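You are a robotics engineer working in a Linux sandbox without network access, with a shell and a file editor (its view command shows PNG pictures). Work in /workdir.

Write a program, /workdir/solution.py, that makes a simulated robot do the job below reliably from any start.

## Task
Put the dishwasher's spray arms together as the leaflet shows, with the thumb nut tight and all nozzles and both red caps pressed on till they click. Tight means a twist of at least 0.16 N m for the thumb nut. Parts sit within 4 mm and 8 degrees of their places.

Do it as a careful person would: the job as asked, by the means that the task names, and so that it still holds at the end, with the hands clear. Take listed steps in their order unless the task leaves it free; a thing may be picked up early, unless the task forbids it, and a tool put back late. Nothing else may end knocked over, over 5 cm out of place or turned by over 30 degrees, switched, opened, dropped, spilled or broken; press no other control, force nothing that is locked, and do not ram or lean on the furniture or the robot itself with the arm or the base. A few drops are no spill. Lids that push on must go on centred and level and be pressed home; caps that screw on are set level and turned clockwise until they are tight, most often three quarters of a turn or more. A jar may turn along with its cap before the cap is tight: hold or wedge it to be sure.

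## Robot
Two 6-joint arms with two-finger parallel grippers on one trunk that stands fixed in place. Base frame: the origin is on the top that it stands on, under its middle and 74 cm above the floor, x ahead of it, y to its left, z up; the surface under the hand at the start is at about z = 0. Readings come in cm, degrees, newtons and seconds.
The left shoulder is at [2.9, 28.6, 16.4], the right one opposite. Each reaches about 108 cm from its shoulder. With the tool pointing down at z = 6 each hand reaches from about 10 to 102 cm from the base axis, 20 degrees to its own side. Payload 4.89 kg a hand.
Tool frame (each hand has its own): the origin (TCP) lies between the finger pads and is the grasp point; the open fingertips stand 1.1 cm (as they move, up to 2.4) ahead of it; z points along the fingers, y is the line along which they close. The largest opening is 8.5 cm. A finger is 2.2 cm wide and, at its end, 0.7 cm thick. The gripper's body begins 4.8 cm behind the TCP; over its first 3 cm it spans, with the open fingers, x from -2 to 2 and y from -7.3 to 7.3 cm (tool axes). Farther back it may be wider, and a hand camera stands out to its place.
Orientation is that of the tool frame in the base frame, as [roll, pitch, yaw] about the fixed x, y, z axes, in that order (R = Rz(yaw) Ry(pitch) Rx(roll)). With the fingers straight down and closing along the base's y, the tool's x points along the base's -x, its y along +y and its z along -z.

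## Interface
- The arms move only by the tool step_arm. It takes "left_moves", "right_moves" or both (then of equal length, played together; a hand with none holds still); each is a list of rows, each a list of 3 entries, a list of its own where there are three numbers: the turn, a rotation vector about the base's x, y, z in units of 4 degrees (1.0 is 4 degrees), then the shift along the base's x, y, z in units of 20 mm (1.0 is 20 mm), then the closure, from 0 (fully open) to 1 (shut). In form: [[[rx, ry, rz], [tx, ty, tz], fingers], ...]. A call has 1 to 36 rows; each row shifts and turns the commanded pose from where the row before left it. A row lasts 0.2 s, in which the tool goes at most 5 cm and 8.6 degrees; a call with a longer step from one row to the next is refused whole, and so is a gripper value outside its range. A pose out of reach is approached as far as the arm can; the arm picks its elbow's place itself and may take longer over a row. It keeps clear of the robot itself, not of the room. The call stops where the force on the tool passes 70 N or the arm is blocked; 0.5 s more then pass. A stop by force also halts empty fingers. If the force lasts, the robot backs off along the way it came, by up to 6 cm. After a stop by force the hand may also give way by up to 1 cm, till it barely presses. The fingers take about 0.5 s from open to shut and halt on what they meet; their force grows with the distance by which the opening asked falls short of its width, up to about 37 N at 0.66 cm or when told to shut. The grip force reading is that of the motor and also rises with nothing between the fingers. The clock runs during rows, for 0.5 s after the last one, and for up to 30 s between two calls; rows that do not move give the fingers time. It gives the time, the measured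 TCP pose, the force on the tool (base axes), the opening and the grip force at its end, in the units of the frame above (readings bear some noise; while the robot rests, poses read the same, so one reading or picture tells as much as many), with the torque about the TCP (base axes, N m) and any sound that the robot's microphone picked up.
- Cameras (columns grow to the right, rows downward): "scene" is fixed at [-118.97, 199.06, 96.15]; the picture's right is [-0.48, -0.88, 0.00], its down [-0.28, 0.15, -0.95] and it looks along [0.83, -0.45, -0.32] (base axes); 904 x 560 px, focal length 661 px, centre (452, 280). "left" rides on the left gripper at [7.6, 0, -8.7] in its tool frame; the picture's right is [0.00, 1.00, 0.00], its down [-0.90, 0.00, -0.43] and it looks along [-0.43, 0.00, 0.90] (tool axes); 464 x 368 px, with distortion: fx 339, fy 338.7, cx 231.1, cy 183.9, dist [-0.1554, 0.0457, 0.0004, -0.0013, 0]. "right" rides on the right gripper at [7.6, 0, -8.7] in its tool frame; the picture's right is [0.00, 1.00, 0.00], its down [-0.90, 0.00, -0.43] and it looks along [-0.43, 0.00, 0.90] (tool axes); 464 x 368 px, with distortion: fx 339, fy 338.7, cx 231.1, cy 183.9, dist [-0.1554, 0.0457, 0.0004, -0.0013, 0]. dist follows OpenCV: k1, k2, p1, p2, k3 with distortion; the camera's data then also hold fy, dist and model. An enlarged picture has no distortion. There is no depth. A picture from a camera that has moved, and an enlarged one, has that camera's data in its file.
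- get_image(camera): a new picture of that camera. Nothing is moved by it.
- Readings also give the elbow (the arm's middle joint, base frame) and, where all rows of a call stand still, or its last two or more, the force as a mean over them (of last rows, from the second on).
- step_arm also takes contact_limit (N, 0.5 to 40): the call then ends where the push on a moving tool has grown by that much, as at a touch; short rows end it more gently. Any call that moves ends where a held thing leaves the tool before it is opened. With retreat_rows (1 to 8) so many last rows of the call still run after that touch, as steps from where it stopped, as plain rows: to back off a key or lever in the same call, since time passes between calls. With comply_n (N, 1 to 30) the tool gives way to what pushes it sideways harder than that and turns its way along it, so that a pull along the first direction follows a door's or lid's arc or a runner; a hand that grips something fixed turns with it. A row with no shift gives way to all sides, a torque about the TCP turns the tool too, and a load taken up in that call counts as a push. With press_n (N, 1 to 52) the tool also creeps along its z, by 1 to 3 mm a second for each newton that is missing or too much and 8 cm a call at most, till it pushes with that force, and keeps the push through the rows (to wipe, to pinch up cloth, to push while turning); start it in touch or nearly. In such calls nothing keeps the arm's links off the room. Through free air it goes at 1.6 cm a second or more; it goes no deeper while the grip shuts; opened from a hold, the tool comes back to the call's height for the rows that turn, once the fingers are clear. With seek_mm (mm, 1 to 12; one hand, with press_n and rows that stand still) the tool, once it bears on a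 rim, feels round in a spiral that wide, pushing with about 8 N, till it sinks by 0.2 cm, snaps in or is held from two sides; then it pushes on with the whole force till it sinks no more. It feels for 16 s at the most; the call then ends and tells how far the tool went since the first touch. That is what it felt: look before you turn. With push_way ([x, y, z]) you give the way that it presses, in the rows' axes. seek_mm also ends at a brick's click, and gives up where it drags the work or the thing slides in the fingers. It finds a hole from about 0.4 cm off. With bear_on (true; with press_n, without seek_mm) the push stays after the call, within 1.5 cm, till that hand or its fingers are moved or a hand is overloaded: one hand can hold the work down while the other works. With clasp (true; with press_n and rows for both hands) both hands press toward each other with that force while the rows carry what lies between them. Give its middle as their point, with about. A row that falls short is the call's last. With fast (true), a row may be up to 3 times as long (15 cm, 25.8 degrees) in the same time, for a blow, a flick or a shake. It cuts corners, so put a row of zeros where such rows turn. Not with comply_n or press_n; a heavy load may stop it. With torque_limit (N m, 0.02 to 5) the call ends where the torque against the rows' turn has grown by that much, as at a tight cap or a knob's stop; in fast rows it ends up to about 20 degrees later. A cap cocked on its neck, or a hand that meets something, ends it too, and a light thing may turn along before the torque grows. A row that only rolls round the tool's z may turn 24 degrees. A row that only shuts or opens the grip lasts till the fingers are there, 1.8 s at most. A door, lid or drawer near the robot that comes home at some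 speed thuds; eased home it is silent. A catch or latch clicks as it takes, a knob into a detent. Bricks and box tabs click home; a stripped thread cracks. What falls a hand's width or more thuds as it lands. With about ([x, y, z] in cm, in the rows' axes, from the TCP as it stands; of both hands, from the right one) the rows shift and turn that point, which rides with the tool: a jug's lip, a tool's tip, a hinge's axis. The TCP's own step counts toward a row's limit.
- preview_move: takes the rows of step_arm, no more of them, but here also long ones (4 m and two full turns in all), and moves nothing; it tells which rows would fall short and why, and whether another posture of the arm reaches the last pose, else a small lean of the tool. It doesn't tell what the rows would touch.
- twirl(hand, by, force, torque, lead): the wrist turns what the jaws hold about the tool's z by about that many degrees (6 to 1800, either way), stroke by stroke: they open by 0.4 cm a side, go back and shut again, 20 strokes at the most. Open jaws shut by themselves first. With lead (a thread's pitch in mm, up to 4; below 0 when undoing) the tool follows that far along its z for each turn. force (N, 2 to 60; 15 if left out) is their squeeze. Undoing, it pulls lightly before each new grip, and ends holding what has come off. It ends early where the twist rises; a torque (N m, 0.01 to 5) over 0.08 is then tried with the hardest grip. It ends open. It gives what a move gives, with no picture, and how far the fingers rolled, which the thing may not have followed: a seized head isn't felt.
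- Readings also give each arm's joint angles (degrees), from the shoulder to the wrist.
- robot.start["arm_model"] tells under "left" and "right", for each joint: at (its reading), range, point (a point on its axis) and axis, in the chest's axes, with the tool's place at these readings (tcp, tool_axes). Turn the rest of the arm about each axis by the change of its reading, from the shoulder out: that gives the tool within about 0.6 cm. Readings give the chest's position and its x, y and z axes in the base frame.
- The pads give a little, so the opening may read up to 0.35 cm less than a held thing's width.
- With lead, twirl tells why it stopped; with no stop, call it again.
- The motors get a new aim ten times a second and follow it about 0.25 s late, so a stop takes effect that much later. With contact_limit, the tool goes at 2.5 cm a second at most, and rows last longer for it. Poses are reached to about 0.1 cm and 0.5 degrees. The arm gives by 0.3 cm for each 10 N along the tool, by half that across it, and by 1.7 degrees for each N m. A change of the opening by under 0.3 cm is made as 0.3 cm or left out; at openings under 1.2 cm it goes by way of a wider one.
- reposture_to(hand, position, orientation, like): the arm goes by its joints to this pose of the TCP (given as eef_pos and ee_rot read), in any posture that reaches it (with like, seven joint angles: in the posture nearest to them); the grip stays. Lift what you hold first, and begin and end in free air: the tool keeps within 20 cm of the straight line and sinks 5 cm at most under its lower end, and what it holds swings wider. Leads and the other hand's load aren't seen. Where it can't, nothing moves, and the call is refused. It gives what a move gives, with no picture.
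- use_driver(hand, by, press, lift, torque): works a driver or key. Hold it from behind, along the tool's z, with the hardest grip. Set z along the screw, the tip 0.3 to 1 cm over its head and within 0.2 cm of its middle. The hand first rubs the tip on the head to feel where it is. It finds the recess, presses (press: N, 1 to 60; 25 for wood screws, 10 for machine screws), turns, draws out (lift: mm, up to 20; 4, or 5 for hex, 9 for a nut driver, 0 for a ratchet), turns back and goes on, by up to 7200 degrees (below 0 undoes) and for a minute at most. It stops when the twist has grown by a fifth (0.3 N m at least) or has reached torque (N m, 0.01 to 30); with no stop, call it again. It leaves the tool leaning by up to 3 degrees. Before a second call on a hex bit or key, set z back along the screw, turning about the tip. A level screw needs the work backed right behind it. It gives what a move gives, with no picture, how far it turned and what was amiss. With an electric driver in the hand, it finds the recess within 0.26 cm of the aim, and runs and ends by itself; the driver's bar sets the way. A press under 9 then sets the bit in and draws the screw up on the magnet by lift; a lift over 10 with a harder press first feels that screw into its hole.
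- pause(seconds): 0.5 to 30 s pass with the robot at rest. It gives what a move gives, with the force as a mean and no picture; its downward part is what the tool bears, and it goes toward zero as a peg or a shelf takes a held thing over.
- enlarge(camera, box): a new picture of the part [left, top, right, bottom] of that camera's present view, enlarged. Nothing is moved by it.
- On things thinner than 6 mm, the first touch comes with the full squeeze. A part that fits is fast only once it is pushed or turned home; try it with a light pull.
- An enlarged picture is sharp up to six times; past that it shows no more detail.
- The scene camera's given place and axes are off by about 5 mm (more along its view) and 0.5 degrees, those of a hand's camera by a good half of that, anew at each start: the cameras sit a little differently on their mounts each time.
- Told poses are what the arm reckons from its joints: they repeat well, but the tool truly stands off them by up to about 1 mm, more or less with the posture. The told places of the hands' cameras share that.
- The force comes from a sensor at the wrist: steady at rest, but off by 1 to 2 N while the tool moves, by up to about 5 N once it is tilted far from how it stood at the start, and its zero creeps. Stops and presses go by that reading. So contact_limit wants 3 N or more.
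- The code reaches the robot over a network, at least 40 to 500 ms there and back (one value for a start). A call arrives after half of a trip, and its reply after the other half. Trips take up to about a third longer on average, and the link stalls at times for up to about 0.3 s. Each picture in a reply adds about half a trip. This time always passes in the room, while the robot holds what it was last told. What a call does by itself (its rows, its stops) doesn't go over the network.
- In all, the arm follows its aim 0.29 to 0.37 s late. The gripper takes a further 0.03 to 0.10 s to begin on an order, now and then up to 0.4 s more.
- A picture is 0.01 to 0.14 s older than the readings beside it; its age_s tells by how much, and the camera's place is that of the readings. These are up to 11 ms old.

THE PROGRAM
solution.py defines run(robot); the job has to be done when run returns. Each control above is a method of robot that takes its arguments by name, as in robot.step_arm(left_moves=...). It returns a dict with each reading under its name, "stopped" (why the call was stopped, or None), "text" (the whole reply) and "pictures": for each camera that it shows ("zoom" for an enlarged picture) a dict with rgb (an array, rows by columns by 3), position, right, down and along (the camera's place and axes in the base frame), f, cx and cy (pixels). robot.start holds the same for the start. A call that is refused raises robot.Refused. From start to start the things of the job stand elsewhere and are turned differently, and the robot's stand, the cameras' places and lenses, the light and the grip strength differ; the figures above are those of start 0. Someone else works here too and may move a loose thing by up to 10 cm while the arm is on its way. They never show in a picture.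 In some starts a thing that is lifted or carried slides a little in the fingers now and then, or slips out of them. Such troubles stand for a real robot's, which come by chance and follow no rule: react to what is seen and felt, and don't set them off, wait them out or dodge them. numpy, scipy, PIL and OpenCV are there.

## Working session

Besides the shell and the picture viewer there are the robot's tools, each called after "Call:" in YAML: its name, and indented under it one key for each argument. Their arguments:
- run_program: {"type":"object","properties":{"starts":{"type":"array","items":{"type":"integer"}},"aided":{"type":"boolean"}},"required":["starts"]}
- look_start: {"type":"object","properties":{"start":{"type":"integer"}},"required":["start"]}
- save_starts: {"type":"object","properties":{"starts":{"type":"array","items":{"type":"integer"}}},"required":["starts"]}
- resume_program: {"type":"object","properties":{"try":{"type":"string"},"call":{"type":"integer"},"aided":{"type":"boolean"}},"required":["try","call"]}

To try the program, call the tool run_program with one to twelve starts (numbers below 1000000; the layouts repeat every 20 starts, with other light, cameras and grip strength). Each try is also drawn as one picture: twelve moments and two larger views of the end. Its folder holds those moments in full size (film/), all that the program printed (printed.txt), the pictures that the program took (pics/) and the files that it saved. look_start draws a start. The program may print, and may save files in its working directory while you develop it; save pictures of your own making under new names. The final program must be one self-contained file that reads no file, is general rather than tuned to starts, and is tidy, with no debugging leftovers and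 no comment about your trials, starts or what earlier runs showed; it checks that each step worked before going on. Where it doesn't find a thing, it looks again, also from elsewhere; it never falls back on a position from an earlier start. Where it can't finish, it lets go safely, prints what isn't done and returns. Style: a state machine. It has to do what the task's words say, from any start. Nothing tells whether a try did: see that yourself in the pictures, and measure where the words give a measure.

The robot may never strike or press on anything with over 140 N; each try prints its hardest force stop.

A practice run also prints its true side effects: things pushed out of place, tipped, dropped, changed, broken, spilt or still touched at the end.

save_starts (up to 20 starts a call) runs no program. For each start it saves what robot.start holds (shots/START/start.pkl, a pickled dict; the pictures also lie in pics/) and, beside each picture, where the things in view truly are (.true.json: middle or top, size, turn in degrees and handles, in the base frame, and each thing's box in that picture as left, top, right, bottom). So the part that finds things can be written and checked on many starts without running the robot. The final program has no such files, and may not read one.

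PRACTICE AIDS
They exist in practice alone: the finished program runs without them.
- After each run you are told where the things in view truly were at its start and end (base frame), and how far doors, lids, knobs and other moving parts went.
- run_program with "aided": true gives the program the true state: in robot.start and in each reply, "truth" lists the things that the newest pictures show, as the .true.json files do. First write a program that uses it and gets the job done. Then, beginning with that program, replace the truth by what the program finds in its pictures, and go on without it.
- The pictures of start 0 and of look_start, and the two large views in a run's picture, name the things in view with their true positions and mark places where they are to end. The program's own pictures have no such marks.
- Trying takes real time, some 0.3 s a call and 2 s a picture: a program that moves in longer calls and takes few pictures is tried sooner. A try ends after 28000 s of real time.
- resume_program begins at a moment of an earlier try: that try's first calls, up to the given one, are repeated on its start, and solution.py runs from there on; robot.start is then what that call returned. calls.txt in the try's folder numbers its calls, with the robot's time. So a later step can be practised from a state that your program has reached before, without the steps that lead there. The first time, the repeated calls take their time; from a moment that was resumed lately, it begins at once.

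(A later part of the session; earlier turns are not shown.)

```bash
cd /workdir && ls && ls runs | tail -30 && wc -l src/*.py && cat dev/build.sh
```

```text
__pycache__
dev
pics
runs
shots
solution.py
src
start0
013_start0
014_start20
014_start21
014_start22
014_start23
014_start24
014_start25
014_start26
014_start27
015_start40
015_start41
015_start42
015_start43
016_start44
016_start45
016_start46
016_start47
017_start47
018_start60
018_start61
018_start62
018_start63
018_start64
018_start65
018_start66
018_start67
018_start80
018_start81
018_start82
018_start83
  351 src/1_shapes.py
  311 src/2_vision.py
  181 src/3_motion.py
  617 src/4_job.py
 1460 total
#!/bin/bash
# build.sh [final | extra.py]
cd /workdir
cat src/*.py > solution.py
if [ "$1" != final ]; then cat dev/hook.py >> solution.py; [ -n "$1" ] && cat "$1" >> solution.py; fi
python -m py_compile solution.py && wc -l solution.py
```

```bash
cd /workdir && cat src/4_job.py
```

```text
# ------------------------------------------------------------------------------------ job

TRAY_FLOOR = 0.4
LOOKOUTS = [(36, 37), (36, -37), (35, -2), (20, 18), (20, -18), (52, 38), (52, -44), (30, -58), (28, 54)]
PALM = 4.95             # the TCP may go this far below the spindle's tip
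LUGS_WIDTH, LUGS_GRIP_Z = 5.15, 5.97
NUT_TORQUE, NUT_PITCH = 0.22, 1.25
MOST_PUSH = 50.0
ARM_GIVE, SIDE_GIVE = 0.03, 0.015       # cm for each N, along the tool and across it
MOST_PROUD, MOST_ASKEW = 0.35, 4.5
MOST_SETBACKS = 8


class State(Enum):
    SURVEY = auto()
    FIND_FOOT = auto()
    PLAN = auto()
    FIND_PART = auto()
    PICK = auto()
    THREAD_ON = auto()
    TIGHTEN = auto()
    TURN_ARMS = auto()
    HOLD_ARM = auto()
    PRESS_ON = auto()
    PUSH_HOME = auto()
    STRAIGHTEN = auto()
    CHECK = auto()
    FINISH = auto()
    DONE = auto()


class FootLost(Exception):
    """The foot is not where it was last seen."""


@dataclass(eq=False)
class Step:
    """A part's place in the frame of the foot, whose x runs along the wash arm."""
    kind: Kind
    seat: Pose
    entry: float          # the height at which it meets the spindle or its stub
    arm: Kind = None      # the arm that it is or sits on
    fast: bool = False    # it has clicked or is tight
    done: bool = False
    doubtful: bool = False
    setbacks: int = 0

    @property
    def pressed(self):
        return self.kind in (CAP, NOZZLE)


def leaflet():
    """The steps in the leaflet's order."""
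    seats = {kind: Pose(UP * kind.seat_z, turn("z", 90 * (kind is RINSE))) for kind in (SCREEN, RING, WASH, RINSE, NUT)}
    steps = [Step(kind, seat, FOOT.height, kind if kind.long else None) for kind, seat in seats.items()]
    for kind, arm in ((CAP, WASH), (NOZZLE, RINSE)):
        places = [seats[arm] @ half @ stub for half in HALVES for stub in arm.stubs]
        steps += [Step(kind, place, place.p[2] + arm.stub.height, arm) for place in places]
    return steps


def level(pose):
    """The same place and yaw, upright."""
    return Pose(pose.p, turn("z", pose.yaw))


def grasp_pose(point, width, yaw, lean=0.0):
    """The tool's pose with the pads round the upright through the point, and down to it."""
    R = tool_turn(yaw, lean)
    slant = np.radians(abs(lean))
    pad = point + UP * (1.1 * np.sin(slant) + 0.5 * np.cos(slant))
    return Pose(pad - R[:, 2] * (fingertip(width) - 0.5), R)


def toward_camera(pose):
    """The level directions of a tool's x, on whose side the camera sits, and of its y."""
    across = unit(pose.R[:, 1] * [1, 1, 0])
    return np.cross(UP, across), across


class Job:
    """The state machine: each state is the method of its name, and returns the next state."""

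    def __init__(self, robot):
        self.rig = Rig(robot)
        self.steps = leaflet()
        self.loose = []         # the parts that are known to lie about
        self.foot = None        # the pose of the foot, with what is on it
        self.step = self.steps[0]
        self.part = None        # where the step's part was last seen
        self.hand = self.rig.hands[0]
        self.holder = None      # the hand that holds an arm's other half

    def run(self):
        state = State.SURVEY
        while state is not State.DONE:
            try:
                state = getattr(self, state.name.lower())()
            except Dropped:
                state = self.setback("it slipped out of the fingers", self.after_drop())
            except FootLost:
                state = self.setback("the foot has moved", State.FIND_FOOT)
            except (Hindered, self.rig.robot.Refused) as trouble:
                state = self.setback(trouble, State.PLAN)

    def setback(self, what, state):
        print(f"{self.step.kind.name}: {what}")
        self.step.setbacks += 1
        return state if self.step.setbacks <= MOST_SETBACKS else State.FINISH

    # ---- what is known

    @property
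    def seat(self):
        return self.foot @ self.step.seat

    def assembly(self, arms=(None, WASH, RINSE)):
        """The foot with the parts on it, or only those that go with some arms, as one body."""
        parts = [(FOOT, Pose())] * (None in arms)
        parts += [(step.kind, step.seat) for step in self.steps if step.done and step.arm in arms]
        return Body(joined(parts), self.foot)

    def surroundings(self, but=None):
        return [body for body in self.loose if body is not but] + [self.assembly()]

    # ---- looking

    def see_foot(self, hand, point, radius, others=(), swing=4):
        """Fit the assembly round a point of it. Its arms have some play, so only one of them is fitted."""
        arm = self.step.arm if self.step.pressed else WASH
        body = self.assembly((None, arm))
        others = [*others, self.assembly({WASH, RINSE} - {arm}), *hand.load]
        if self.holder and self.holder is not hand:
            others.append(fingers(self.holder.tool, self.holder.gap))
        view = self.rig.zoom(hand, point, radius)
        body = slide(body, [view], 1.0, others)
        if body.kind.long and swing:
            body = slide(swivel(body, [view], np.arange(-swing, swing + 0.1, 0.8), others), [view], 0.3, others)
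        body = refine(body, [view], (1, 1, 0, 0, 0, 3 * body.kind.long), others, pivot=point)
        if body.match < body.kind.match:
            raise FootLost
        self.foot = body.pose
        return view

    def see_stub(self, hand):
        """Fit the arm round the step's stub, and then that stub alone."""
        view = self.see_foot(hand, self.seat.p, 3.2, swing=0)
        stub = locate(Body(self.step.arm.stub, self.seat), [view], 0.25, hand.load)
        if stub.match > stub.kind.match:
            self.foot = self.foot.shifted(stub.pose.p - self.seat.p)

    def see_held(self, hand):
        """Fit the part in the fingers, which may have slid down or swung."""
        kind, before = hand.held.kind, hand.load[0]
        view = self.rig.zoom(hand, before.middle, 6.0 if kind.radius > 2 else 2.2)
        fits = []
        for sunk in (0, 0.25, 0.5, 0.8):
            part = Body(kind, before.pose.shifted(-sunk * UP))
            part = slide(part, [view], (0.4, 0.2), axes=np.array(toward_camera(hand.tool)))
            fits.append(refine(part, [view], (0.3, 0.15, 0.15, 0.5, 2, 3 * kind.long), axes=hand.tool.R))
        part = max(fits, key=lambda part: part.match - 0.15 * abs(part.middle[2] - before.middle[2]))
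        swing = before.pose.R @ part.pose.R.T
        if part.match > kind.match:
            slight = not kind.long and np.linalg.norm(to_rotvec(swing)) < 2.5
            hand.held = Body(kind, hand.tool.inverse() @ (part.pose.turned(swing, part.middle) if slight else part.pose))

    def see_placed(self, hand, yaw):
        """Fit the part on its spindle or stub, where it may stand proud, turned or askew."""
        step, kind = self.step, self.step.kind
        look = grasp_pose(np.r_[self.seat.p[:2], step.entry + 2.2], kind.width, yaw)
        ahead, across = toward_camera(look)
        self.rig.go(hand, hand.aim.at_height(max(look.p[2], hand.aim.p[2])), look.shifted(2.5 * ahead))
        part = Body(kind, self.seat)
        view = self.see_foot(hand, part.middle, 4 if step.pressed else 9, [part], swing=0 if step.pressed else 4)
        others, fits = [self.assembly()], []
        for tilt in (0, -12, 12) if step.pressed else (0,):
            part = Body(kind, self.seat.turned(from_rotvec(tilt * across), self.seat.p + 0.5 * UP).shifted(0.8 * UP))
            part = slide(part, [view], (1.2, 0.05), others, np.array([UP, across]))
            if kind.long:
                part = swivel(part, [view], np.arange(-15, 16), others)
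            doubt = (0.03, 0.03, 1, 5, 5, 0) if step.pressed else (0.02, 0.02, 1, 0, 0, 3 * kind.long)
            fits.append(refine(part, [view], doubt, others))
        return max(fits, key=lambda part: part.match - 0.005 * part.pose.tilt)

    def overlook(self, hand, place):
        """A picture from straight above a place."""
        self.park(self.rig.other(hand))
        self.rig.play({hand: self.rig.route(hand, hand.viewpoint([*place[:2], 0], 44, lean=CAMERA_LEAN))}, 4.0)
        return self.rig.picture(hand)

    def confirm(self, hand, body):
        """The body as two close pictures from different sides show it, or None."""
        views = []
        for yaw in (30, -30):
            self.rig.play({hand: self.rig.route(hand, hand.viewpoint(body.middle, 42, yaw, 8))}, 4.0)
            views.append(self.rig.zoom(hand, body.middle, min(body.kind.radius, 8) + 3))
            body = locate(body, views[-1:], 1.5)
            if body.match < body.kind.match:
                return None
        body = locate(body, views, 0.5, z=0.0 if body.kind.fixed_z else 0.5)
        return body if body.match > body.kind.match else None

    # ---- moving

    def park(self, hand):
        """Take a hand out of the other's way."""
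        if hand is self.holder:
            self.holder = None
            self.rig.release(hand, hand.gap)
        if hand.aim.p[1] * hand.side < 36 or hand.aim.p[2] < 20:
            lean = hand.angles(hand.aim)[1] if hand.held else 0
            self.rig.travel(hand, Pose([35, 42 * hand.side, 24], tool_turn(0, lean)))

    def placing(self, hand, place, yaw):
        """The tool's pose that puts the held part at a place; a round part is turned to suit the yaw."""
        tool = place @ hand.held.pose.inverse()
        off = wrap(yaw - hand.angles(tool)[0])
        return tool.turned(turn("z", 180 * (abs(off) > 90) if hand.held.kind.long else off), place.p)

    def choose(self, hand, poses, gap, bodies):
        """The number of a pose that the hand reaches and has room at; after setbacks, of a later one."""
        skip, found = self.step.setbacks // 2, []
        for number, pose in enumerate(poses):
            if has_room(pose, gap, bodies) and self.rig.reaches(hand, *self.rig.route(hand, pose)):
                found.append(number)
                if len(found) > skip:
                    return number
        return found[skip % len(found)] if found else None

    def line_up(self, yaws):
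        """Bring the held part just above its spindle or stub; returns the tool's pose with it seated."""
        rig, hand, step = self.rig, self.hand, self.step
        kind, rise = step.kind, UP * (step.entry - step.seat.p[2])

        def seated(yaw):
            if kind is WASH:
                self.foot = Pose(self.foot.p)
            return self.placing(hand, self.seat, yaw)

        number = self.choose(hand, [seated(yaw).shifted(rise) for yaw in yaws], kind.width, [])
        if number is None:
            raise Hindered("its place is out of reach")
        tool = seated(yaws[number])
        ahead, across = toward_camera(tool)
        aside = -kind.peek[0] * ahead + kind.peek[1] * across * np.sign(across[1] * hand.side + 0.5)
        rig.travel(hand, tool.shifted(rise + 2.5 * UP + aside))
        if step.pressed:
            self.see_stub(hand)
        else:
            self.see_foot(hand, self.foot.apply(4 * UP), 10 if kind in (RINSE, NUT) else 7.5)
        self.see_held(hand)
        tool = seated(yaws[number])
        rig.go(hand, tool.shifted(rise + 2.5 * UP), tool.shifted(rise + 1.0 * UP), stride=1.5)
        return tool

    def lean_on(self, floor):
        """Push down till it clicks, giving way sideways, while the holder bears down on the other half as much."""
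        rig, hand, holder = self.rig, self.hand, self.holder
        lever = span(self.seat.p, self.foot.p) / self.step.arm.hold_at
        rig.clicked, zero, held_at = False, hand.force, holder.aim
        rig.feel(hand, floor, 3)
        try:
            for count in range(40):
                *aside, push = hand.force - zero
                if rig.clicked or push > MOST_PUSH or hand.tool.p[2] < floor.p[2]:
                    break
                centring = count < 8 and push > 5 and np.hypot(*aside) > 1.0
                down = 0.0 if centring else 0.1 if push < 8 else 0.16
                shift = np.r_[np.clip(SIDE_GIVE * np.array(aside), -0.06, 0.06), -down]
                counter = held_at.shifted(-UP * ARM_GIVE * lever * max(push + 20 * down, 0))
                if not rig.play({hand: [hand.aim.shifted(shift)], holder: [counter]}, 1.0, rest=0):
                    break
        finally:
            self.step.fast |= rig.clicked
            rig.play({hand: [hand.aim.at_height(hand.tool.p[2] + 0.1)], holder: [held_at]}, 1.0)

    def let_arm_settle(self):
        """Grip the arm afresh, so that it lies level again if it has slid in the holder's fingers."""
        self.rig.grip(self.holder, self.step.arm.hold_width + 0.7)
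        self.rig.grip(self.holder)

    def after_drop(self):
        self.hand.held = None
        self.part = Body(self.step.kind, level(self.hand.tool).at_height(TRAY_FLOOR))
        return State.CHECK if span(self.hand.tool.p, self.seat.p) < 3 else State.FIND_PART

    # ---- states

    def survey(self):
        """Find the parts on both trays, and from more views of them how the cameras sit."""
        rig = self.rig
        rig.play({hand: [hand.aim.at_height(max(hand.aim.p[2], 36)),
                         hand.viewpoint([36, 37 * hand.side, 0], 47, lean=CAMERA_LEAN),
                         hand.viewpoint([36, 37 * hand.side, 0], 44, lean=CAMERA_LEAN)] for hand in rig.hands}, 4.0)
        views = {hand: [rig.picture(hand)] for hand in rig.hands}
        seen = []
        for kind in (CAP, NOZZLE, NUT, RING, WASH, SCREEN, RINSE):
            found = [body for hand in rig.hands for body in sight(views[hand][0], kind, TRAY_FLOOR)
                     if rig.nearer(body.middle) is hand and span(body.middle, (36, 37 * hand.side)) < 24
                     and not any(overlap(body, other) for other in seen)]
            seen += distinct(found)[:sum(step.kind is kind for step in self.steps)]
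        own = {hand: [body for body in seen if rig.nearer(body.middle) is hand] for hand in rig.hands}
        middles = {hand: np.mean([body.middle for body in own[hand]], axis=0) for hand in rig.hands if len(own[hand]) > 2}
        for distance, yaw in ((30, 70), (25, 0), (30, -70)) if middles else ():
            rig.play({hand: [hand.viewpoint(middle, distance, yaw)] for hand, middle in middles.items()}, 4.0)
            for hand in middles:
                views[hand].append(rig.picture(hand))
        for hand in middles:
            hand.mount, own[hand] = calibrate(views[hand], own[hand])
        self.loose = [body for hand in rig.hands for body in own[hand] if body.match > body.kind.match]
        return State.FIND_FOOT

    def find_foot(self):
        """Look for the foot, with what is on it by now."""
        kind = self.assembly().kind
        near = (35, -2) if self.foot is None else self.foot.p[:2] + (3, 0)
        for place in [near] + sorted(LOOKOUTS, key=lambda place: span(place, near)):
            hand = self.hand if self.hand.held else self.rig.nearer(place)
            view = self.overlook(hand, place)
            found = [body for body in sight(view, kind, 0.0) if not any(overlap(body, other) for other in self.loose)]
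            for body in found[:2]:
                body = self.confirm(hand, body)
                if body:
                    self.foot = body.pose
                    return State.PLAN
        return self.setback("the foot is nowhere to be seen", State.FINISH)

    def plan(self):
        """Choose the part, the hand and the place that come next, and what has to be done first."""
        pending = [step for step in self.steps if not step.done]
        if not pending:
            return State.FINISH
        if self.foot is None:
            return State.FIND_FOOT
        kind = pending[0].kind
        if not self.hand.held:
            parts = [body for body in self.loose if body.kind is kind]
            if not parts:
                self.step = self.step if self.step in pending else pending[0]
                return State.FIND_PART
            self.part = max(parts, key=lambda body: (self.rig.nearer(body.middle) is self.hand, body.middle[0]))
            self.hand = self.rig.nearer(self.part.middle)
        self.step = min((step for step in pending if step.kind is kind),
                        key=lambda step: (round(self.turn_needed(step)), span(step.seat.p, (0, 0))))
        if self.step.pressed and self.turn_needed(self.step):
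            return State.TURN_ARMS
        if self.step.pressed and self.holder is not self.rig.other(self.hand):
            return State.HOLD_ARM
        if not self.hand.held:
            return State.PICK
        return State.PRESS_ON if self.step.pressed else State.THREAD_ON

    def turn_needed(self, step):
        """How far the arms have to turn clockwise till a step's stub is on the working hand's side."""
        angle = (bearing(self.foot.R @ step.seat.p) - 90 * self.hand.side) % 360
        return angle if step.pressed and 12 < angle < 348 else 0.0

    def find_part(self):
        """Look for a part that is not where it was, first near there."""
        kind = self.step.kind
        near = self.part.middle if self.part else LOOKOUTS[0]
        for hand in self.rig.hands:
            if hand is self.holder:
                self.park(hand)
        for place in [near] + sorted(LOOKOUTS, key=lambda place: span(place, near)):
            hand = self.rig.nearer(place)
            view = self.overlook(hand, place)
            view.hiding.append(self.assembly())
            found = [body for body in sight(view, kind, TRAY_FLOOR)
                     if view.sees(body.middle[None], [])[0] and not any(overlap(body, other) for other in self.loose)]
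            for body in found[:2]:
                body = self.confirm(hand, body)
                if body:
                    self.loose.append(body)
                    return State.PLAN
        return self.setback("it is nowhere to be seen", State.FINISH)

    def pick(self):
        """Look at the part from close by, and take it."""
        rig, hand, part = self.rig, self.hand, self.part
        kind, opening = part.kind, part.kind.width + 1.5
        if self.holder is not rig.other(hand):
            self.park(rig.other(hand))
        if kind.long:
            ways = [(wrap(part.pose.yaw, 180) + flip - part.pose.yaw, lean) for flip in (0, 180) for lean in (0, 12)]
        else:
            ways = [(yaw, lean) for yaw in (0, 30, -30, 60, -60, 90, -90) for lean in (0, 12, 22)]

        def grasp(way):
            yaw = way[0] + (part.pose.yaw if kind.long else 0)
            return grasp_pose(part.pose.apply(kind.grip_z * UP), kind.width, yaw, way[1])

        number = self.choose(hand, [grasp(way) for way in ways], opening, self.surroundings(but=part))
        if number is None:
            self.park(rig.other(hand))
            number = self.choose(hand, [grasp(way) for way in ways], opening, self.surroundings(but=part))
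        if number is None:
            raise Hindered("it lies out of reach")
        way = ways[number]
        self.loose.remove(part)
        rig.set_fingers(hand, opening)
        rig.travel(hand, grasp(way).shifted(4.0 * UP))
        for _ in range(3):
            before = part
            part = locate(part, [rig.zoom(hand, part.middle, min(kind.radius, 5) + 2.5)], 1.2, z=0.05)
            if part.match < kind.match:
                return self.setback("it is not where it was", State.FIND_PART)
            if span(part.middle, before.middle) < 0.5:
                break
            rig.go(hand, grasp(way).shifted(4.0 * UP))
        self.part = part
        self.loose.append(part)
        rig.go(hand, grasp(way).shifted(3.2 * UP))
        if rig.feel(hand, grasp(way), 8) > 0.3:
            return self.setback("the fingers met something", State.PLAN)
        rig.grip(hand)
        if abs(hand.gap - kind.width) > 0.25:
            rig.release(hand, max(hand.gap, kind.width))
            return self.setback("the fingers did not close on it", State.PLAN)
        self.loose.remove(part)
        held = hand.tool.inverse() @ part.pose
        hand.held = Body(kind, held.shifted([0, -held.p[1], 0]))
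        rig.go(hand, hand.aim.at_height(TRAVEL_Z), stride=2.0)
        return State.PLAN

    def thread_on(self):
        """Put the held part down over the spindle."""
        rig, hand, kind = self.rig, self.hand, self.step.kind
        self.park(rig.other(hand))
        tool = self.line_up([-80 * hand.side, 80 * hand.side] if kind is RINSE else [0, -45 * hand.side])
        goal = tool.at_height(max(tool.p[2] - 0.1, FOOT.height - PALM + 0.25))
        rig.feel(hand, goal, 8)
        if hand.tool.p[2] - tool.p[2] > kind.leeway:
            rig.seek(hand)
            tool = hand.tool.at_height(tool.p[2])
            rig.feel(hand, tool.at_height(goal.p[2]), 8)
        if hand.tool.p[2] - tool.p[2] > kind.leeway:
            return self.setback("it did not go down the spindle", State.PLAN)
        rig.go(hand, hand.aim.at_height(hand.tool.p[2] + 0.05))
        rig.release(hand, kind.width)
        return State.CHECK

    def tighten(self):
        """Screw the nut down, or back a little if it has gone tight too early."""
        rig, hand, step = self.rig, self.hand, self.step
        grasp = grasp_pose(np.r_[self.foot.p[:2], self.part.pose.p[2] + NUT.grip_z], NUT.width, 0)
        rig.set_fingers(hand, NUT.width + 1.5)
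        rig.go(hand, grasp.at_height(hand.aim.p[2]), grasp.shifted(2 * UP))
        if rig.feel(hand, grasp, 8) > 0.3:
            return self.setback("the fingers met something", State.CHECK)
        way = -1 if step.fast else 1
        reply = rig.call("twirl", hand=hand.name, by=-400 if step.fast else 1800, force=20, torque=NUT_TORQUE,
                         lead=way * NUT_PITCH)
        hand.aim = hand.tool
        rig.release(hand, NUT.width + 0.4)
        step.fast = way > 0 and "rose to the torque" in reply["text"]
        step.setbacks += 1
        return State.CHECK if step.setbacks <= MOST_SETBACKS else State.FINISH

    def turn_arms(self):
        """Take the wash arm by its lugs and turn both arms clockwise, the way that keeps the nut tight."""
        rig, hand = self.rig, self.rig.other(self.hand)
        self.park(self.hand)
        if hand is self.holder:
            self.holder = None
            rig.release(hand, hand.gap)

        def grasp(flip, by=0.0):
            return grasp_pose(self.foot.apply(LUGS_GRIP_Z * UP), LUGS_WIDTH, self.foot.yaw + flip - by)

        def arc(flip, by):
            return [grasp(flip, by * share) for share in (0.5, 1)]

        for most, flip in itertools.product((190, 95), (90, -90)):
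            by = min(self.turn_needed(self.step), most)
            unwinds = hand.angles(grasp(flip))[0] > hand.angles(grasp(flip, by + 8))[0] + by
            if unwinds and rig.reaches(hand, *rig.route(hand, grasp(flip)), *arc(flip, by + 8)):
                break
        else:
            raise Hindered("the arms cannot be turned")
        rig.set_fingers(hand, LUGS_WIDTH + 1.5)
        rig.travel(hand, grasp(flip).shifted(4.5 * UP))
        self.see_foot(hand, self.foot.apply(6 * UP), 10)
        rig.go(hand, grasp(flip).shifted(3.5 * UP))
        if rig.feel(hand, grasp(flip), 8) > 0.3:
            return self.setback("the fingers met something", State.PLAN)
        rig.grip(hand)
        if abs(hand.gap - LUGS_WIDTH) < 0.3:
            before = hand.tool.yaw
            rig.play({hand: arc(flip, by)}, 1.0, torque_limit=1.0)
            self.foot = self.foot.turned(turn("z", hand.tool.yaw - before), self.foot.p)
        else:
            self.step.setbacks += 1
        rig.release(hand, hand.gap + 0.3)
        rig.go(hand, hand.aim.shifted(4.5 * UP))
        self.see_foot(hand, self.foot.apply(6 * UP), 10)
        return State.PLAN

    def hold_arm(self):
        """Grip the half of the arm that lies across from the stub."""
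        rig, hand, arm = self.rig, self.rig.other(self.hand), self.step.arm
        self.park(self.hand)

        def grasp(flip):
            outward = -unit(self.foot.R @ self.step.seat.p * [1, 1, 0])
            point = self.foot.p + arm.hold_at * outward + (arm.seat_z + arm.hold_z) * UP
            return grasp_pose(point, arm.hold_width, bearing(outward) + flip)

        number = self.choose(hand, [grasp(180)], arm.hold_width + 1.6, self.loose)
        if number is None:
            raise Hindered("the arm cannot be held")
        rig.set_fingers(hand, arm.hold_width + 1.6)
        rig.travel(hand, grasp(180).shifted(4.5 * UP))
        self.see_foot(hand, grasp(180).p - 2 * UP, 9)
        rig.go(hand, grasp(180).shifted(3.8 * UP))
        if rig.feel(hand, grasp(180), 6) > 0.3:
            return self.setback("the fingers met something", State.PLAN)
        rig.grip(hand)
        if abs(hand.gap - arm.hold_width) > 0.3:
            rig.release(hand, max(hand.gap, arm.hold_width))
            return self.setback("the fingers did not close on the arm", State.PLAN)
        self.holder = hand
        return State.PLAN

    def press_yaws(self):
        """Yaws at a stub that keep the camera, or the body of a leaning hand, away from the holder."""
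        outward = bearing(self.foot.R @ self.step.seat.p) + 180
        leaning = self.hand.held and self.hand.angles(self.hand.aim)[1] > 8
        return [outward + self.hand.side * off for off in ((135, 90, 180, 45) if leaning else (0, 45, 90))]

    def press_on(self):
        """Press the held part onto its stub."""
        rig, hand, step = self.rig, self.hand, self.step
        tool = self.line_up(self.press_yaws())
        self.lean_on(tool.shifted(-0.5 * UP))
        if not step.fast and hand.tool.p[2] - tool.p[2] > step.entry - step.seat.p[2] - 0.1:
            return self.setback("it did not go onto its stub", State.PLAN)
        rig.release(hand, step.kind.width)
        self.let_arm_settle()
        return State.CHECK

    def push_home(self):
        """Push a part that stands on its stub home with shut fingers."""
        rig, hand, step = self.rig, self.hand, self.step
        floor = grasp_pose(self.seat.apply((step.kind.height - 0.4) * UP), 0.0, hand.angles(hand.aim)[0])
        rig.grip(hand)
        rig.go(hand, floor.at_height(hand.aim.p[2]), floor.shifted(2.2 * UP))
        self.lean_on(floor)
        rig.go(hand, hand.aim.shifted(UP))
        rig.grip(hand, step.kind.width + 1.5)
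        self.let_arm_settle()
        return self.setback("it needed another push", State.CHECK)

    def straighten(self):
        """Grip a part that sits askew on its stub and turn it upright."""
        rig, hand, part = self.rig, self.hand, self.part
        grasp = grasp_pose(part.pose.apply(0.4 * UP), part.kind.width, hand.angles(hand.aim)[0])
        ahead, across = toward_camera(grasp)
        askew = np.degrees(np.arcsin(part.pose.R[:, 2] @ ahead))
        rig.set_fingers(hand, part.kind.width + 1.5)
        rig.go(hand, grasp.at_height(hand.aim.p[2]), grasp.shifted(2 * UP))
        if rig.feel(hand, grasp, 6) < 0.3:
            rig.grip(hand)
            rig.play({hand: [hand.aim.turned(from_rotvec(askew * np.cross(ahead, UP)), part.pose.apply(0.5 * UP))]}, 0.5)
            rig.release(hand, part.kind.width)
        return self.setback("it sat askew", State.CHECK)

    def check(self):
        """Look how the part sits, if need be also from another side."""
        hand, step, kind = self.hand, self.step, self.step.kind
        yaw = hand.angles(hand.aim)[0]
        self.part = self.see_placed(hand, yaw)
        if self.part.match < kind.match:
            self.part = self.see_placed(hand, yaw - 25 * np.sign(wrap(yaw + 35 * hand.side)))
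        part = self.part
        if part.match < kind.match and not step.fast:
            return self.setback("it is not in its place", State.FIND_PART)
        if kind is WASH:
            self.foot = Pose(self.foot.p, level(part.pose).R)
        down, upright = part.pose.p[2] - step.seat.p[2] < MOST_PROUD, part.pose.tilt < MOST_ASKEW
        step.done = down and upright and (step.fast or not (step.pressed or kind is NUT))
        if step.done:
            print(f"{kind.name}: done")
            return State.PLAN
        if step.pressed and step.setbacks >= MOST_SETBACKS - 2:
            step.done = step.doubtful = True
            return State.PLAN
        if kind is NUT:
            return State.TIGHTEN
        if step.pressed:
            return State.PUSH_HOME if upright else State.STRAIGHTEN
        self.loose.append(part)
        return self.setback("it has not gone right down", State.PLAN)

    def finish(self):
        """Put down what is still held, take the hands clear and tell how it stands."""
        rig = self.rig
        for hand in sorted(rig.hands, key=lambda hand: hand is self.holder):
            try:
                if hand.held:
                    tool = self.placing(hand, level(self.part.pose), 0)
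                    rig.travel(hand, tool.shifted(3 * UP))
                    rig.feel(hand, tool, 5)
                    rig.release(hand, hand.gap)
                self.park(hand)
            except (Dropped, Hindered, rig.robot.Refused):
                hand.held = None
        missing = [step.kind.name for step in self.steps if step.doubtful or not step.done]
        print("Not done: " + ", ".join(missing) if missing else "The spray arms are together.")
        return State.DONE


def run(robot):
    Job(robot).run()
```

```bash
cd /workdir && cat src/3_motion.py; cat dev/hook.py; cat dev/press.py
```

```text
# --------------------------------------------------------------------------------- motion

DOWN = np.diag([-1.0, 1.0, -1.0])
CAMERA_LEAN = 25.5      # at this lean of the tool its camera looks straight down
TRAVEL_Z = 14.0         # a tool at this height clears the assembly, also with a part in it
MOST_ROWS = 36


class Dropped(Exception):
    """The part has left the fingers."""


class Hindered(Exception):
    """A move did not get where it should."""


def tool_turn(yaw=0.0, lean=0.0, roll=0.0):
    """The tool's turn: fingers down, then leaning its camera's side down, then yawed."""
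    return turn("ZYX", [yaw, lean, roll]) @ DOWN


class Hand:
    """An arm's readings, the pose that it was last told, and what it holds."""

    def __init__(self, name, start):
        self.name, self.side = name, 1 if name == "left" else -1
        self.read(start)
        self.aim = self.tool
        self.closure = 0.0
        self.held = None        # a Body in the tool's frame
        self.mount = np.zeros(6)
        self.camera = Camera(start["pictures"][name])
        self.eye = self.tool.inverse() @ self.camera.told
        self.base = np.add(start["arm_model"][name]["point"][0], start["chest position"])

    def read(self, reply):
        self.tool = Pose(reply[f"{self.name}_eef_pos"], turn("xyz", reply[f"{self.name}_ee_rot"]))
        self.force = np.array(reply[f"{self.name}_wrist_force"], float)
        self.gap = reply[f"{self.name}_finger_gap"]
        self.joints = reply[f"{self.name}_joint angles"]

    @property
    def load(self):
        """The held part where it is now, as a list of none or one."""
        return [Body(self.held.kind, self.tool @ self.held.pose)] if self.held else []

    def angles(self, pose, near=None):
        """Yaw, lean and roll, with the yaw unwound to the middle of the wrist's range or near a yaw."""
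        near = -35.0 * self.side if near is None else near
        yaw, lean, roll = Rotation.from_matrix(pose.R @ DOWN).as_euler("ZYX", degrees=True)
        return np.array([near + wrap(yaw - near), lean, roll])

    def rows(self, path, stride, swing=8.0):
        """The rows that lead from the aim through the poses of the path."""
        place, angles = self.aim.p, self.angles(self.aim, self.side * (self.joints[6] - self.joints[0]))
        rows = []
        for pose in path:
            shift, change = pose.p - place, self.angles(pose) - angles
            count = int(np.ceil(max(np.linalg.norm(shift) / stride, np.linalg.norm(change) / swing) - 1e-3))
            for k in range(count):
                before, after = (tool_turn(*(angles + change * n / count)) for n in (k, k + 1))
                rows.append([(to_rotvec(after @ before.T) / 4).tolist(), (shift / count / 2).tolist(), self.closure])
            place, angles = pose.p, angles + change
        return rows

    def viewpoint(self, point, distance, yaw=0.0, lean=0.0):
        """The tool's pose at which its camera looks at the point."""
        R = tool_turn(yaw, lean)
        return Pose(point - R @ self.eye.apply(distance * UP), R)


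class Rig:
    """The robot: moves that are checked, and pictures that are ready for fitting."""

    def __init__(self, robot):
        self.robot = robot
        self.hands = [Hand(name, robot.start) for name in ("left", "right")]
        self.clicked = False

    def other(self, hand):
        return self.hands[hand is self.hands[0]]

    def nearer(self, point):
        return min(self.hands, key=lambda hand: span(hand.base, point))

    def call(self, control, **arguments):
        reply = getattr(self.robot, control)(**arguments)
        for hand in self.hands:
            hand.read(reply)
        self.clicked |= bool(re.search(r"heard:.*(snap|click)", reply["text"]))
        return reply

    @staticmethod
    def together(rows, count):
        """The hands' rows as step_arm takes them, filled up to count with rows that stand still."""
        return {f"{hand.name}_moves": own + [[[0, 0, 0], [0, 0, 0], hand.closure]] * (count - len(own))
                for hand, own in rows.items()}

    def play(self, paths, stride, rest=1, **limits):
        """Take each hand through its poses, and tell whether they got through."""
        rows = {hand: hand.rows(path, stride) for hand, path in paths.items()}
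        count = max(max(map(len, rows.values())) + rest, 1)
        moves, stopped, short = self.together(rows, count), None, False
        for first in range(0, count, MOST_ROWS):
            reply = self.call("step_arm", **{key: own[first:first + MOST_ROWS] for key, own in moves.items()}, **limits)
            stopped, short = reply["stopped"], "out of reach" in reply["text"]
            if stopped or short:
                break
        for hand, path in paths.items():
            hand.aim = hand.tool if stopped or short else path[-1]
        for hand in self.hands:
            if hand.held and (hand.gap < hand.held.kind.width - 0.4 or "left the tool" in (stopped or "")):
                raise Dropped
        return not (stopped or short)

    def go_together(self, paths, stride=4.0):
        """Move through free air. The readings at the end also show where the aims truly are."""
        if not self.play(paths, stride):
            raise Hindered("a move fell short")
        for hand in paths:
            miss, twist = hand.tool.p - hand.aim.p, to_rotvec(hand.tool.R @ hand.aim.R.T)
            share = 1.0 if np.linalg.norm(miss) > 0.3 or np.linalg.norm(twist) > 2 else 0.3
            hand.aim = Pose(hand.aim.p + share * miss, from_rotvec(share * twist) @ hand.aim.R)

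    def go(self, hand, *path, stride=3.0):
        self.go_together({hand: path}, stride)

    @staticmethod
    def route(hand, goal):
        """The way to a pose at a height where nothing stands."""
        z = max(TRAVEL_Z, hand.aim.p[2], goal.p[2])
        return [hand.aim.at_height(z), goal.at_height(z), goal]

    def travel(self, hand, goal):
        self.go(hand, *self.route(hand, goal), stride=3.0 if hand.held else 4.0)

    def feel(self, hand, goal, force):
        """Move slowly till the goal or a touch; returns how far above the goal the tool has stopped."""
        self.play({hand: [goal]}, 0.4, rest=0, contact_limit=force)
        return hand.tool.p[2] - goal.p[2]

    def seek(self, hand):
        """Let the held part feel round for its pin, then take the push off it."""
        self.call("step_arm", **self.together({hand: []}, 2), press_n=8, seek_mm=3, push_way=[0, 0, -1])
        hand.aim = hand.tool
        self.go(hand, hand.aim.shifted(0.3 * UP))

    def reaches(self, hand, *path):
        rows = {hand: hand.rows(path, 15.0, 30.0)}
        reply = self.robot.preview_move(**self.together(rows, max(len(rows[hand]), 1)))
        return "fall short" not in reply["text"]

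    def set_fingers(self, hand, gap):
        """Set the opening that the hand's next rows ask for."""
        hand.closure = float(np.clip(1 - gap / 8.5, 0, 1))

    def grip(self, hand, gap=0.0):
        self.set_fingers(hand, gap)
        self.play({hand: [hand.aim]}, 1.0)

    def release(self, hand, width):
        hand.held = None
        self.grip(hand, width + 1.1)

    def view(self, hand, data):
        return View(data, hand.mount, [fingers(hand.tool, hand.gap)])

    def picture(self, hand):
        return self.view(hand, self.robot.get_image(camera=hand.name)["pictures"][hand.name])

    def zoom(self, hand, point, radius):
        """An enlarged picture that shows about this radius round the point."""
        camera = hand.camera
        camera.told = hand.tool @ hand.eye
        camera.remount(hand.mount)
        half = camera.size / 2 * np.clip(radius * camera.scale(point) / (camera.size[1] / 2), 1 / 6, 1)
        middle = np.clip(camera.project(point), half, camera.size - half)
        box = [int(round(edge)) for edge in np.r_[middle - half, middle + half]]
        return self.view(hand, self.robot.enlarge(camera=hand.name, box=box)["pictures"]["zoom"])


# ================= DEV HOOK (not part of the final file)
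import pickle, time, traceback
_LOG = open('log.txt', 'w'); _REC = []; _G = dict(n=0, truth=[], t=0.0, depth=0)
np.set_printoptions(precision=2, suppress=True, linewidth=200)
_N = {'red cap': 'flushing cap', 'nozzle': 'rinse nozzle', 'assembly': 'spindle foot'}
def _log(*a): print(*a, file=_LOG, flush=True)
class _Robot:
    def __init__(s, r): s.r = r; s.start = r.start; s.Refused = r.Refused
    def __getattr__(s, name):
        def f(**kw):
            _G['n'] += 1
            try: o = getattr(s.r, name)(**kw)
            except s.r.Refused as e:
                _log('  #%d REFUSED' % _G['n'], name, e); raise
            if name == 'preview_move':
                if 'fall short' in o['text']: _log('  #%d preview' % _G['n'], o['text'][:150].replace('\n', ' '))
            elif name in ('get_image', 'enlarge'):
                t = o.get('truth')
                _G['truth'] = (t['things'] if isinstance(t, dict) else t) or []
                _G['pic'] = _G['n']
            else:
                _G['t'] = o['time_s']
                extra = [x[:110] for x in o['text'].split('\n') if not x.startswith(('time_s', 'left_', 'right_', 'chest', 'left joints', 'right joints', 'stops so far', 'truth', 'head pan'))]
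                hs = [h for h in ('left', 'right') if h + '_moves' in kw or kw.get('hand') == h]
                _log('  #%d %.1f' % (_G['n'], o['time_s']), '' if name == 'step_arm' else name, *['%s %s %s F%s g%.2f' % (h[0], np.array(o[h + '_eef_pos']), np.round(Rotation.from_matrix(turn('xyz', o[h + '_ee_rot']) @ DOWN).as_euler('ZYX', degrees=True), 1), np.array(o[h + '_wrist_force']), o[h + '_finger_gap']) for h in hs],
                     {k: v for k, v in kw.items() if not k.endswith('_moves')} or '', extra or '')
            return o
        return f
_view = Rig.view
def _v(self, hand, data):
    v = _view(self, hand, data); v.n = _G['n']
    d = {k: x for k, x in data.items() if k != 'rgb'}
    d['png'] = cv2.imencode('.png', data['rgb'][..., ::-1])[1].tobytes()
    pickle.dump(dict(data=d, mount=hand.mount, tool=(hand.tool.p, hand.tool.R), gap=hand.gap, hand=hand.name, truth=_G['truth'], state=_G.get('state')), open('v%04d.pkl' % v.n, 'wb'))
    return v
Rig.view = _v
def _ser(b): return (b.kind.name, getattr(b.kind, 'parts', None), b.pose.p, b.pose.R, b.match)
_joined = joined
def joined(parts):
    k = _joined(parts); k.parts = [(a.name, p.p, p.R) for a, p in parts]; return k
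_refine = refine
def refine(body, views, doubt, others=(), **kw):
    b = _refine(body, views, doubt, others, **kw)
    if _G['depth'] == 0 and b.match > 0:
        ts = [t for t in _G['truth'] if t['name'] == _N.get(b.kind.name, b.kind.name)]
        s = ''
        if ts:
            t = min(ts, key=lambda t: np.linalg.norm(np.array(t['centre']) - b.middle))
            s = 'err %s tilt %s' % (b.middle - t['centre'], t['tilt'])
        _log('    fit', [v.n for v in views], b.kind.name, b.pose.p, 'yaw %.1f tilt %.1f' % (b.pose.yaw, b.pose.tilt), 'moved', b.pose.p - body.pose.p, 'm %.2f' % b.match, s)
        _REC.append(dict(views=[v.n for v in views], state=_G.get('state'), before=_ser(body), after=_ser(b), doubt=doubt, others=[_ser(o) for o in others]))
        pickle.dump(_REC, open('fits.pkl', 'wb'))
    return b
def _quiet(f, show):
    def g(*a, **k):
        _G['depth'] += 1
        try: r = f(*a, **k)
        finally: _G['depth'] -= 1
        show(a, r); return r
    return g
sight = _quiet(sight, lambda a, r: r and _log('    sight', a[0].n, a[1].name, [(b.pose.p[:2].round(1).tolist(), round(b.match, 2)) for b in r[:7]]))
calibrate = _quiet(calibrate, lambda a, r: _log('    mount', r[0], [(b.kind.name[:4], b.pose.p[:2].round(2).tolist(), round(b.match, 2)) for b in r[1]]))
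for _s in State:
    if hasattr(Job, _s.name.lower()):
        def _w(f, name):
            def g(self):
                _G['state'] = name
                if name != 'PLAN': _log('==', name, self.step.kind.name, self.hand.name, 'call', _G['n'], 't', _G['t'], 'cpu %.0f' % time.process_time())
                if name == 'PLAN' or name == 'TIGHTEN' or name == 'CHECK': _save(self, name)
                if _STOP(self, name): return State.DONE
                return f(self)
            return g
        setattr(Job, _s.name.lower(), _w(getattr(Job, _s.name.lower()), _s.name))
def _held(f):
    def g(self, hand):
        b0 = hand.load[0]; _G['depth'] += 1
        try: f(self, hand)
        finally: _G['depth'] -= 1
        b = hand.load[0]; ts = [t for t in _G['truth'] if t['name'] == _N.get(b.kind.name, b.kind.name)]
        t = min(ts, key=lambda t: np.linalg.norm(np.array(t['centre']) - b.middle)) if ts else None
        _log('    held [%d]' % _G['pic'], b.kind.name, b.pose.p, 'tilt %.1f' % b.pose.tilt, 'moved', (b.middle - b0.middle) @ hand.tool.R, 'err %s tilt %s' % (b.middle - t['centre'], t['tilt']) if t else '')
        _REC.append(dict(views=[_G['pic']], state=_G.get('state'), before=_ser(b0), after=_ser(b), doubt=None, others=[]))
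    return g
Job.see_held = _held(Job.see_held)
def _placed(f):
    def g(self, hand, yaw):
        _G['depth'] += 1
        try: b = f(self, hand, yaw)
        finally: _G['depth'] -= 1
        ts = [t for t in _G['truth'] if t['name'] == _N.get(b.kind.name, b.kind.name)]
        t = min(ts, key=lambda t: np.linalg.norm(np.array(t['centre']) - b.middle)) if ts else None
        _log('    fit [%d] placed' % _G['pic'], b.kind.name, b.pose.p, 'yaw %.1f tilt %.1f' % (b.pose.yaw, b.pose.tilt), 'proud %.2f m %.2f' % (b.pose.p[2] - self.step.seat.p[2], b.match), 'err %s tilt %s' % (b.middle - t['centre'], t['tilt']) if t else '')
        _REC.append(dict(views=[_G['pic']], state=_G.get('state'), before=_ser(b), after=_ser(b), doubt=None, others=[_ser(self.assembly())]))
        pickle.dump(_REC, open('fits.pkl', 'wb'))
        return b
    return g
Job.see_placed = _placed(Job.see_placed)
_print = print
def print(*a, **k):
    if k: return _print(*a, **k)
    _log('!!', *a)
    if not str(a[0]).endswith(': done'): _print(*a)
def _STOP(job, name): return False
_KINDS = {k.name: k for k in (RINSE_STUB, FOOT, SCREEN, RING, WASH, RINSE, NUT, CAP, NOZZLE)}
_CLASSES = {c.__name__: c for c in (Job, Rig, Hand, Step, Body, Pose, Camera)}
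def _save(job, name):
    class P(pickle.Pickler):
        def persistent_id(s, o):
            if isinstance(o, Kind): return 'K' + o.name
            if isinstance(o, _Robot): return 'R'
            if isinstance(o, type) and o.__name__ in _CLASSES: return 'C' + o.__name__
    with open('job%04d.pkl' % _G['n'], 'wb') as f: P(f, protocol=2).dump((job, name, _G['n']))
_RESUME = None
def run(robot):
    try:
        if _RESUME:
            import io, base64
            r = _Robot(robot)
            class U(pickle.Unpickler):
                def persistent_load(s, i): return r if i == 'R' else _KINDS[i[1:]] if i[0] == 'K' else _CLASSES[i[1:]]
            job, name, _G['n'] = U(io.BytesIO(base64.b64decode(_RESUME))).load()
            Job.survey = lambda self: State[name]
            job.run()
        else: Job(_Robot(robot)).run()
    except Exception:
        _log(traceback.format_exc()); raise
import sys,re,glob,numpy as np
A=lambda s:np.array(s.split(),float)
for run in sorted(sum([glob.glob(a) for a in sys.argv[1:] if a!='-v'],[])):
    L=open(run+'/log.txt').read().split('\n'); print(run)
    blocks=[]; 
    for l in L:
        if l.startswith('=='): blocks.append([l])
        elif blocks: blocks[-1].append(l)
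    for b,nx in zip(blocks,blocks[1:]+[['']]):
        if b[0].split()[1] in('PRESS_ON','PUSH_HOME'):
            h='l' if ' left ' in b[0] else 'r'; out=[]; P=[]; z=None; prev=None; lean=yaw=0; F=[]
            for l in b:
                m=re.findall(r'([lr]) \[([^]]*)\] \[([^]]*)\] F\[([^]]*)\]',l)
                if 'contact_limit' in l and z is None and prev: z=A(prev[3]); p0=A(prev[1])
                if len(m)==1: prev=m[0]
                if len(m)==2:
                    d={x[0]:x for x in m}; o='r' if h=='l' else 'l'
                    yaw,lean=A(d[h][2])[:2]; f=A(d[h][3])-z; P.append(A(d[h][1])); F.append(f)
                    out.append('%.2f:%.0f(%.0f,%.0f)/%.0f%s'%(P[-1][2],f[2],f[0],f[1],A(d[o][3])[2],'*' if 'snap' in l else ''))
            f=[l for l in nx if 'fit' in l and 'assembly' not in l and 'stub' not in l]
            st=[re.search(r'moved (\[[^]]*\]) m (\S+)',l).groups() for l in b if 'fit' in l and 'stub' in l]
            if len(P)<2: print('  ',b[0],[l for l in b if l.startswith('!!')]); continue
            c,s=np.cos(np.radians(yaw)),np.sin(np.radians(yaw)); dx=P[-2]-p0
            print(' ',' '.join(b[0].split()[1:3])[:10],b[0].split('call ')[1].split()[0],'y%.0f l%.0f'%(yaw,lean),'n%d'%len(P),'z0 %.2f'%P[0][2],'max %.0f'%max(f[2] for f in F),'snap' if any('*' in o for o in out) else 'NO','gave %.2f %.2f'%(c*dx[0]+s*dx[1],-s*dx[0]+c*dx[1]),'stub m',st[-1][1] if st else '','|',re.sub(r'.*yaw \S+ |moved \[[^]]*\]','',f[-1].strip()) if f else '',[l[3:] for l in b+nx if l.startswith('!!') and not l.endswith('done')] or '')
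            if '-v' in sys.argv: print('      ',' '.join(out))
```

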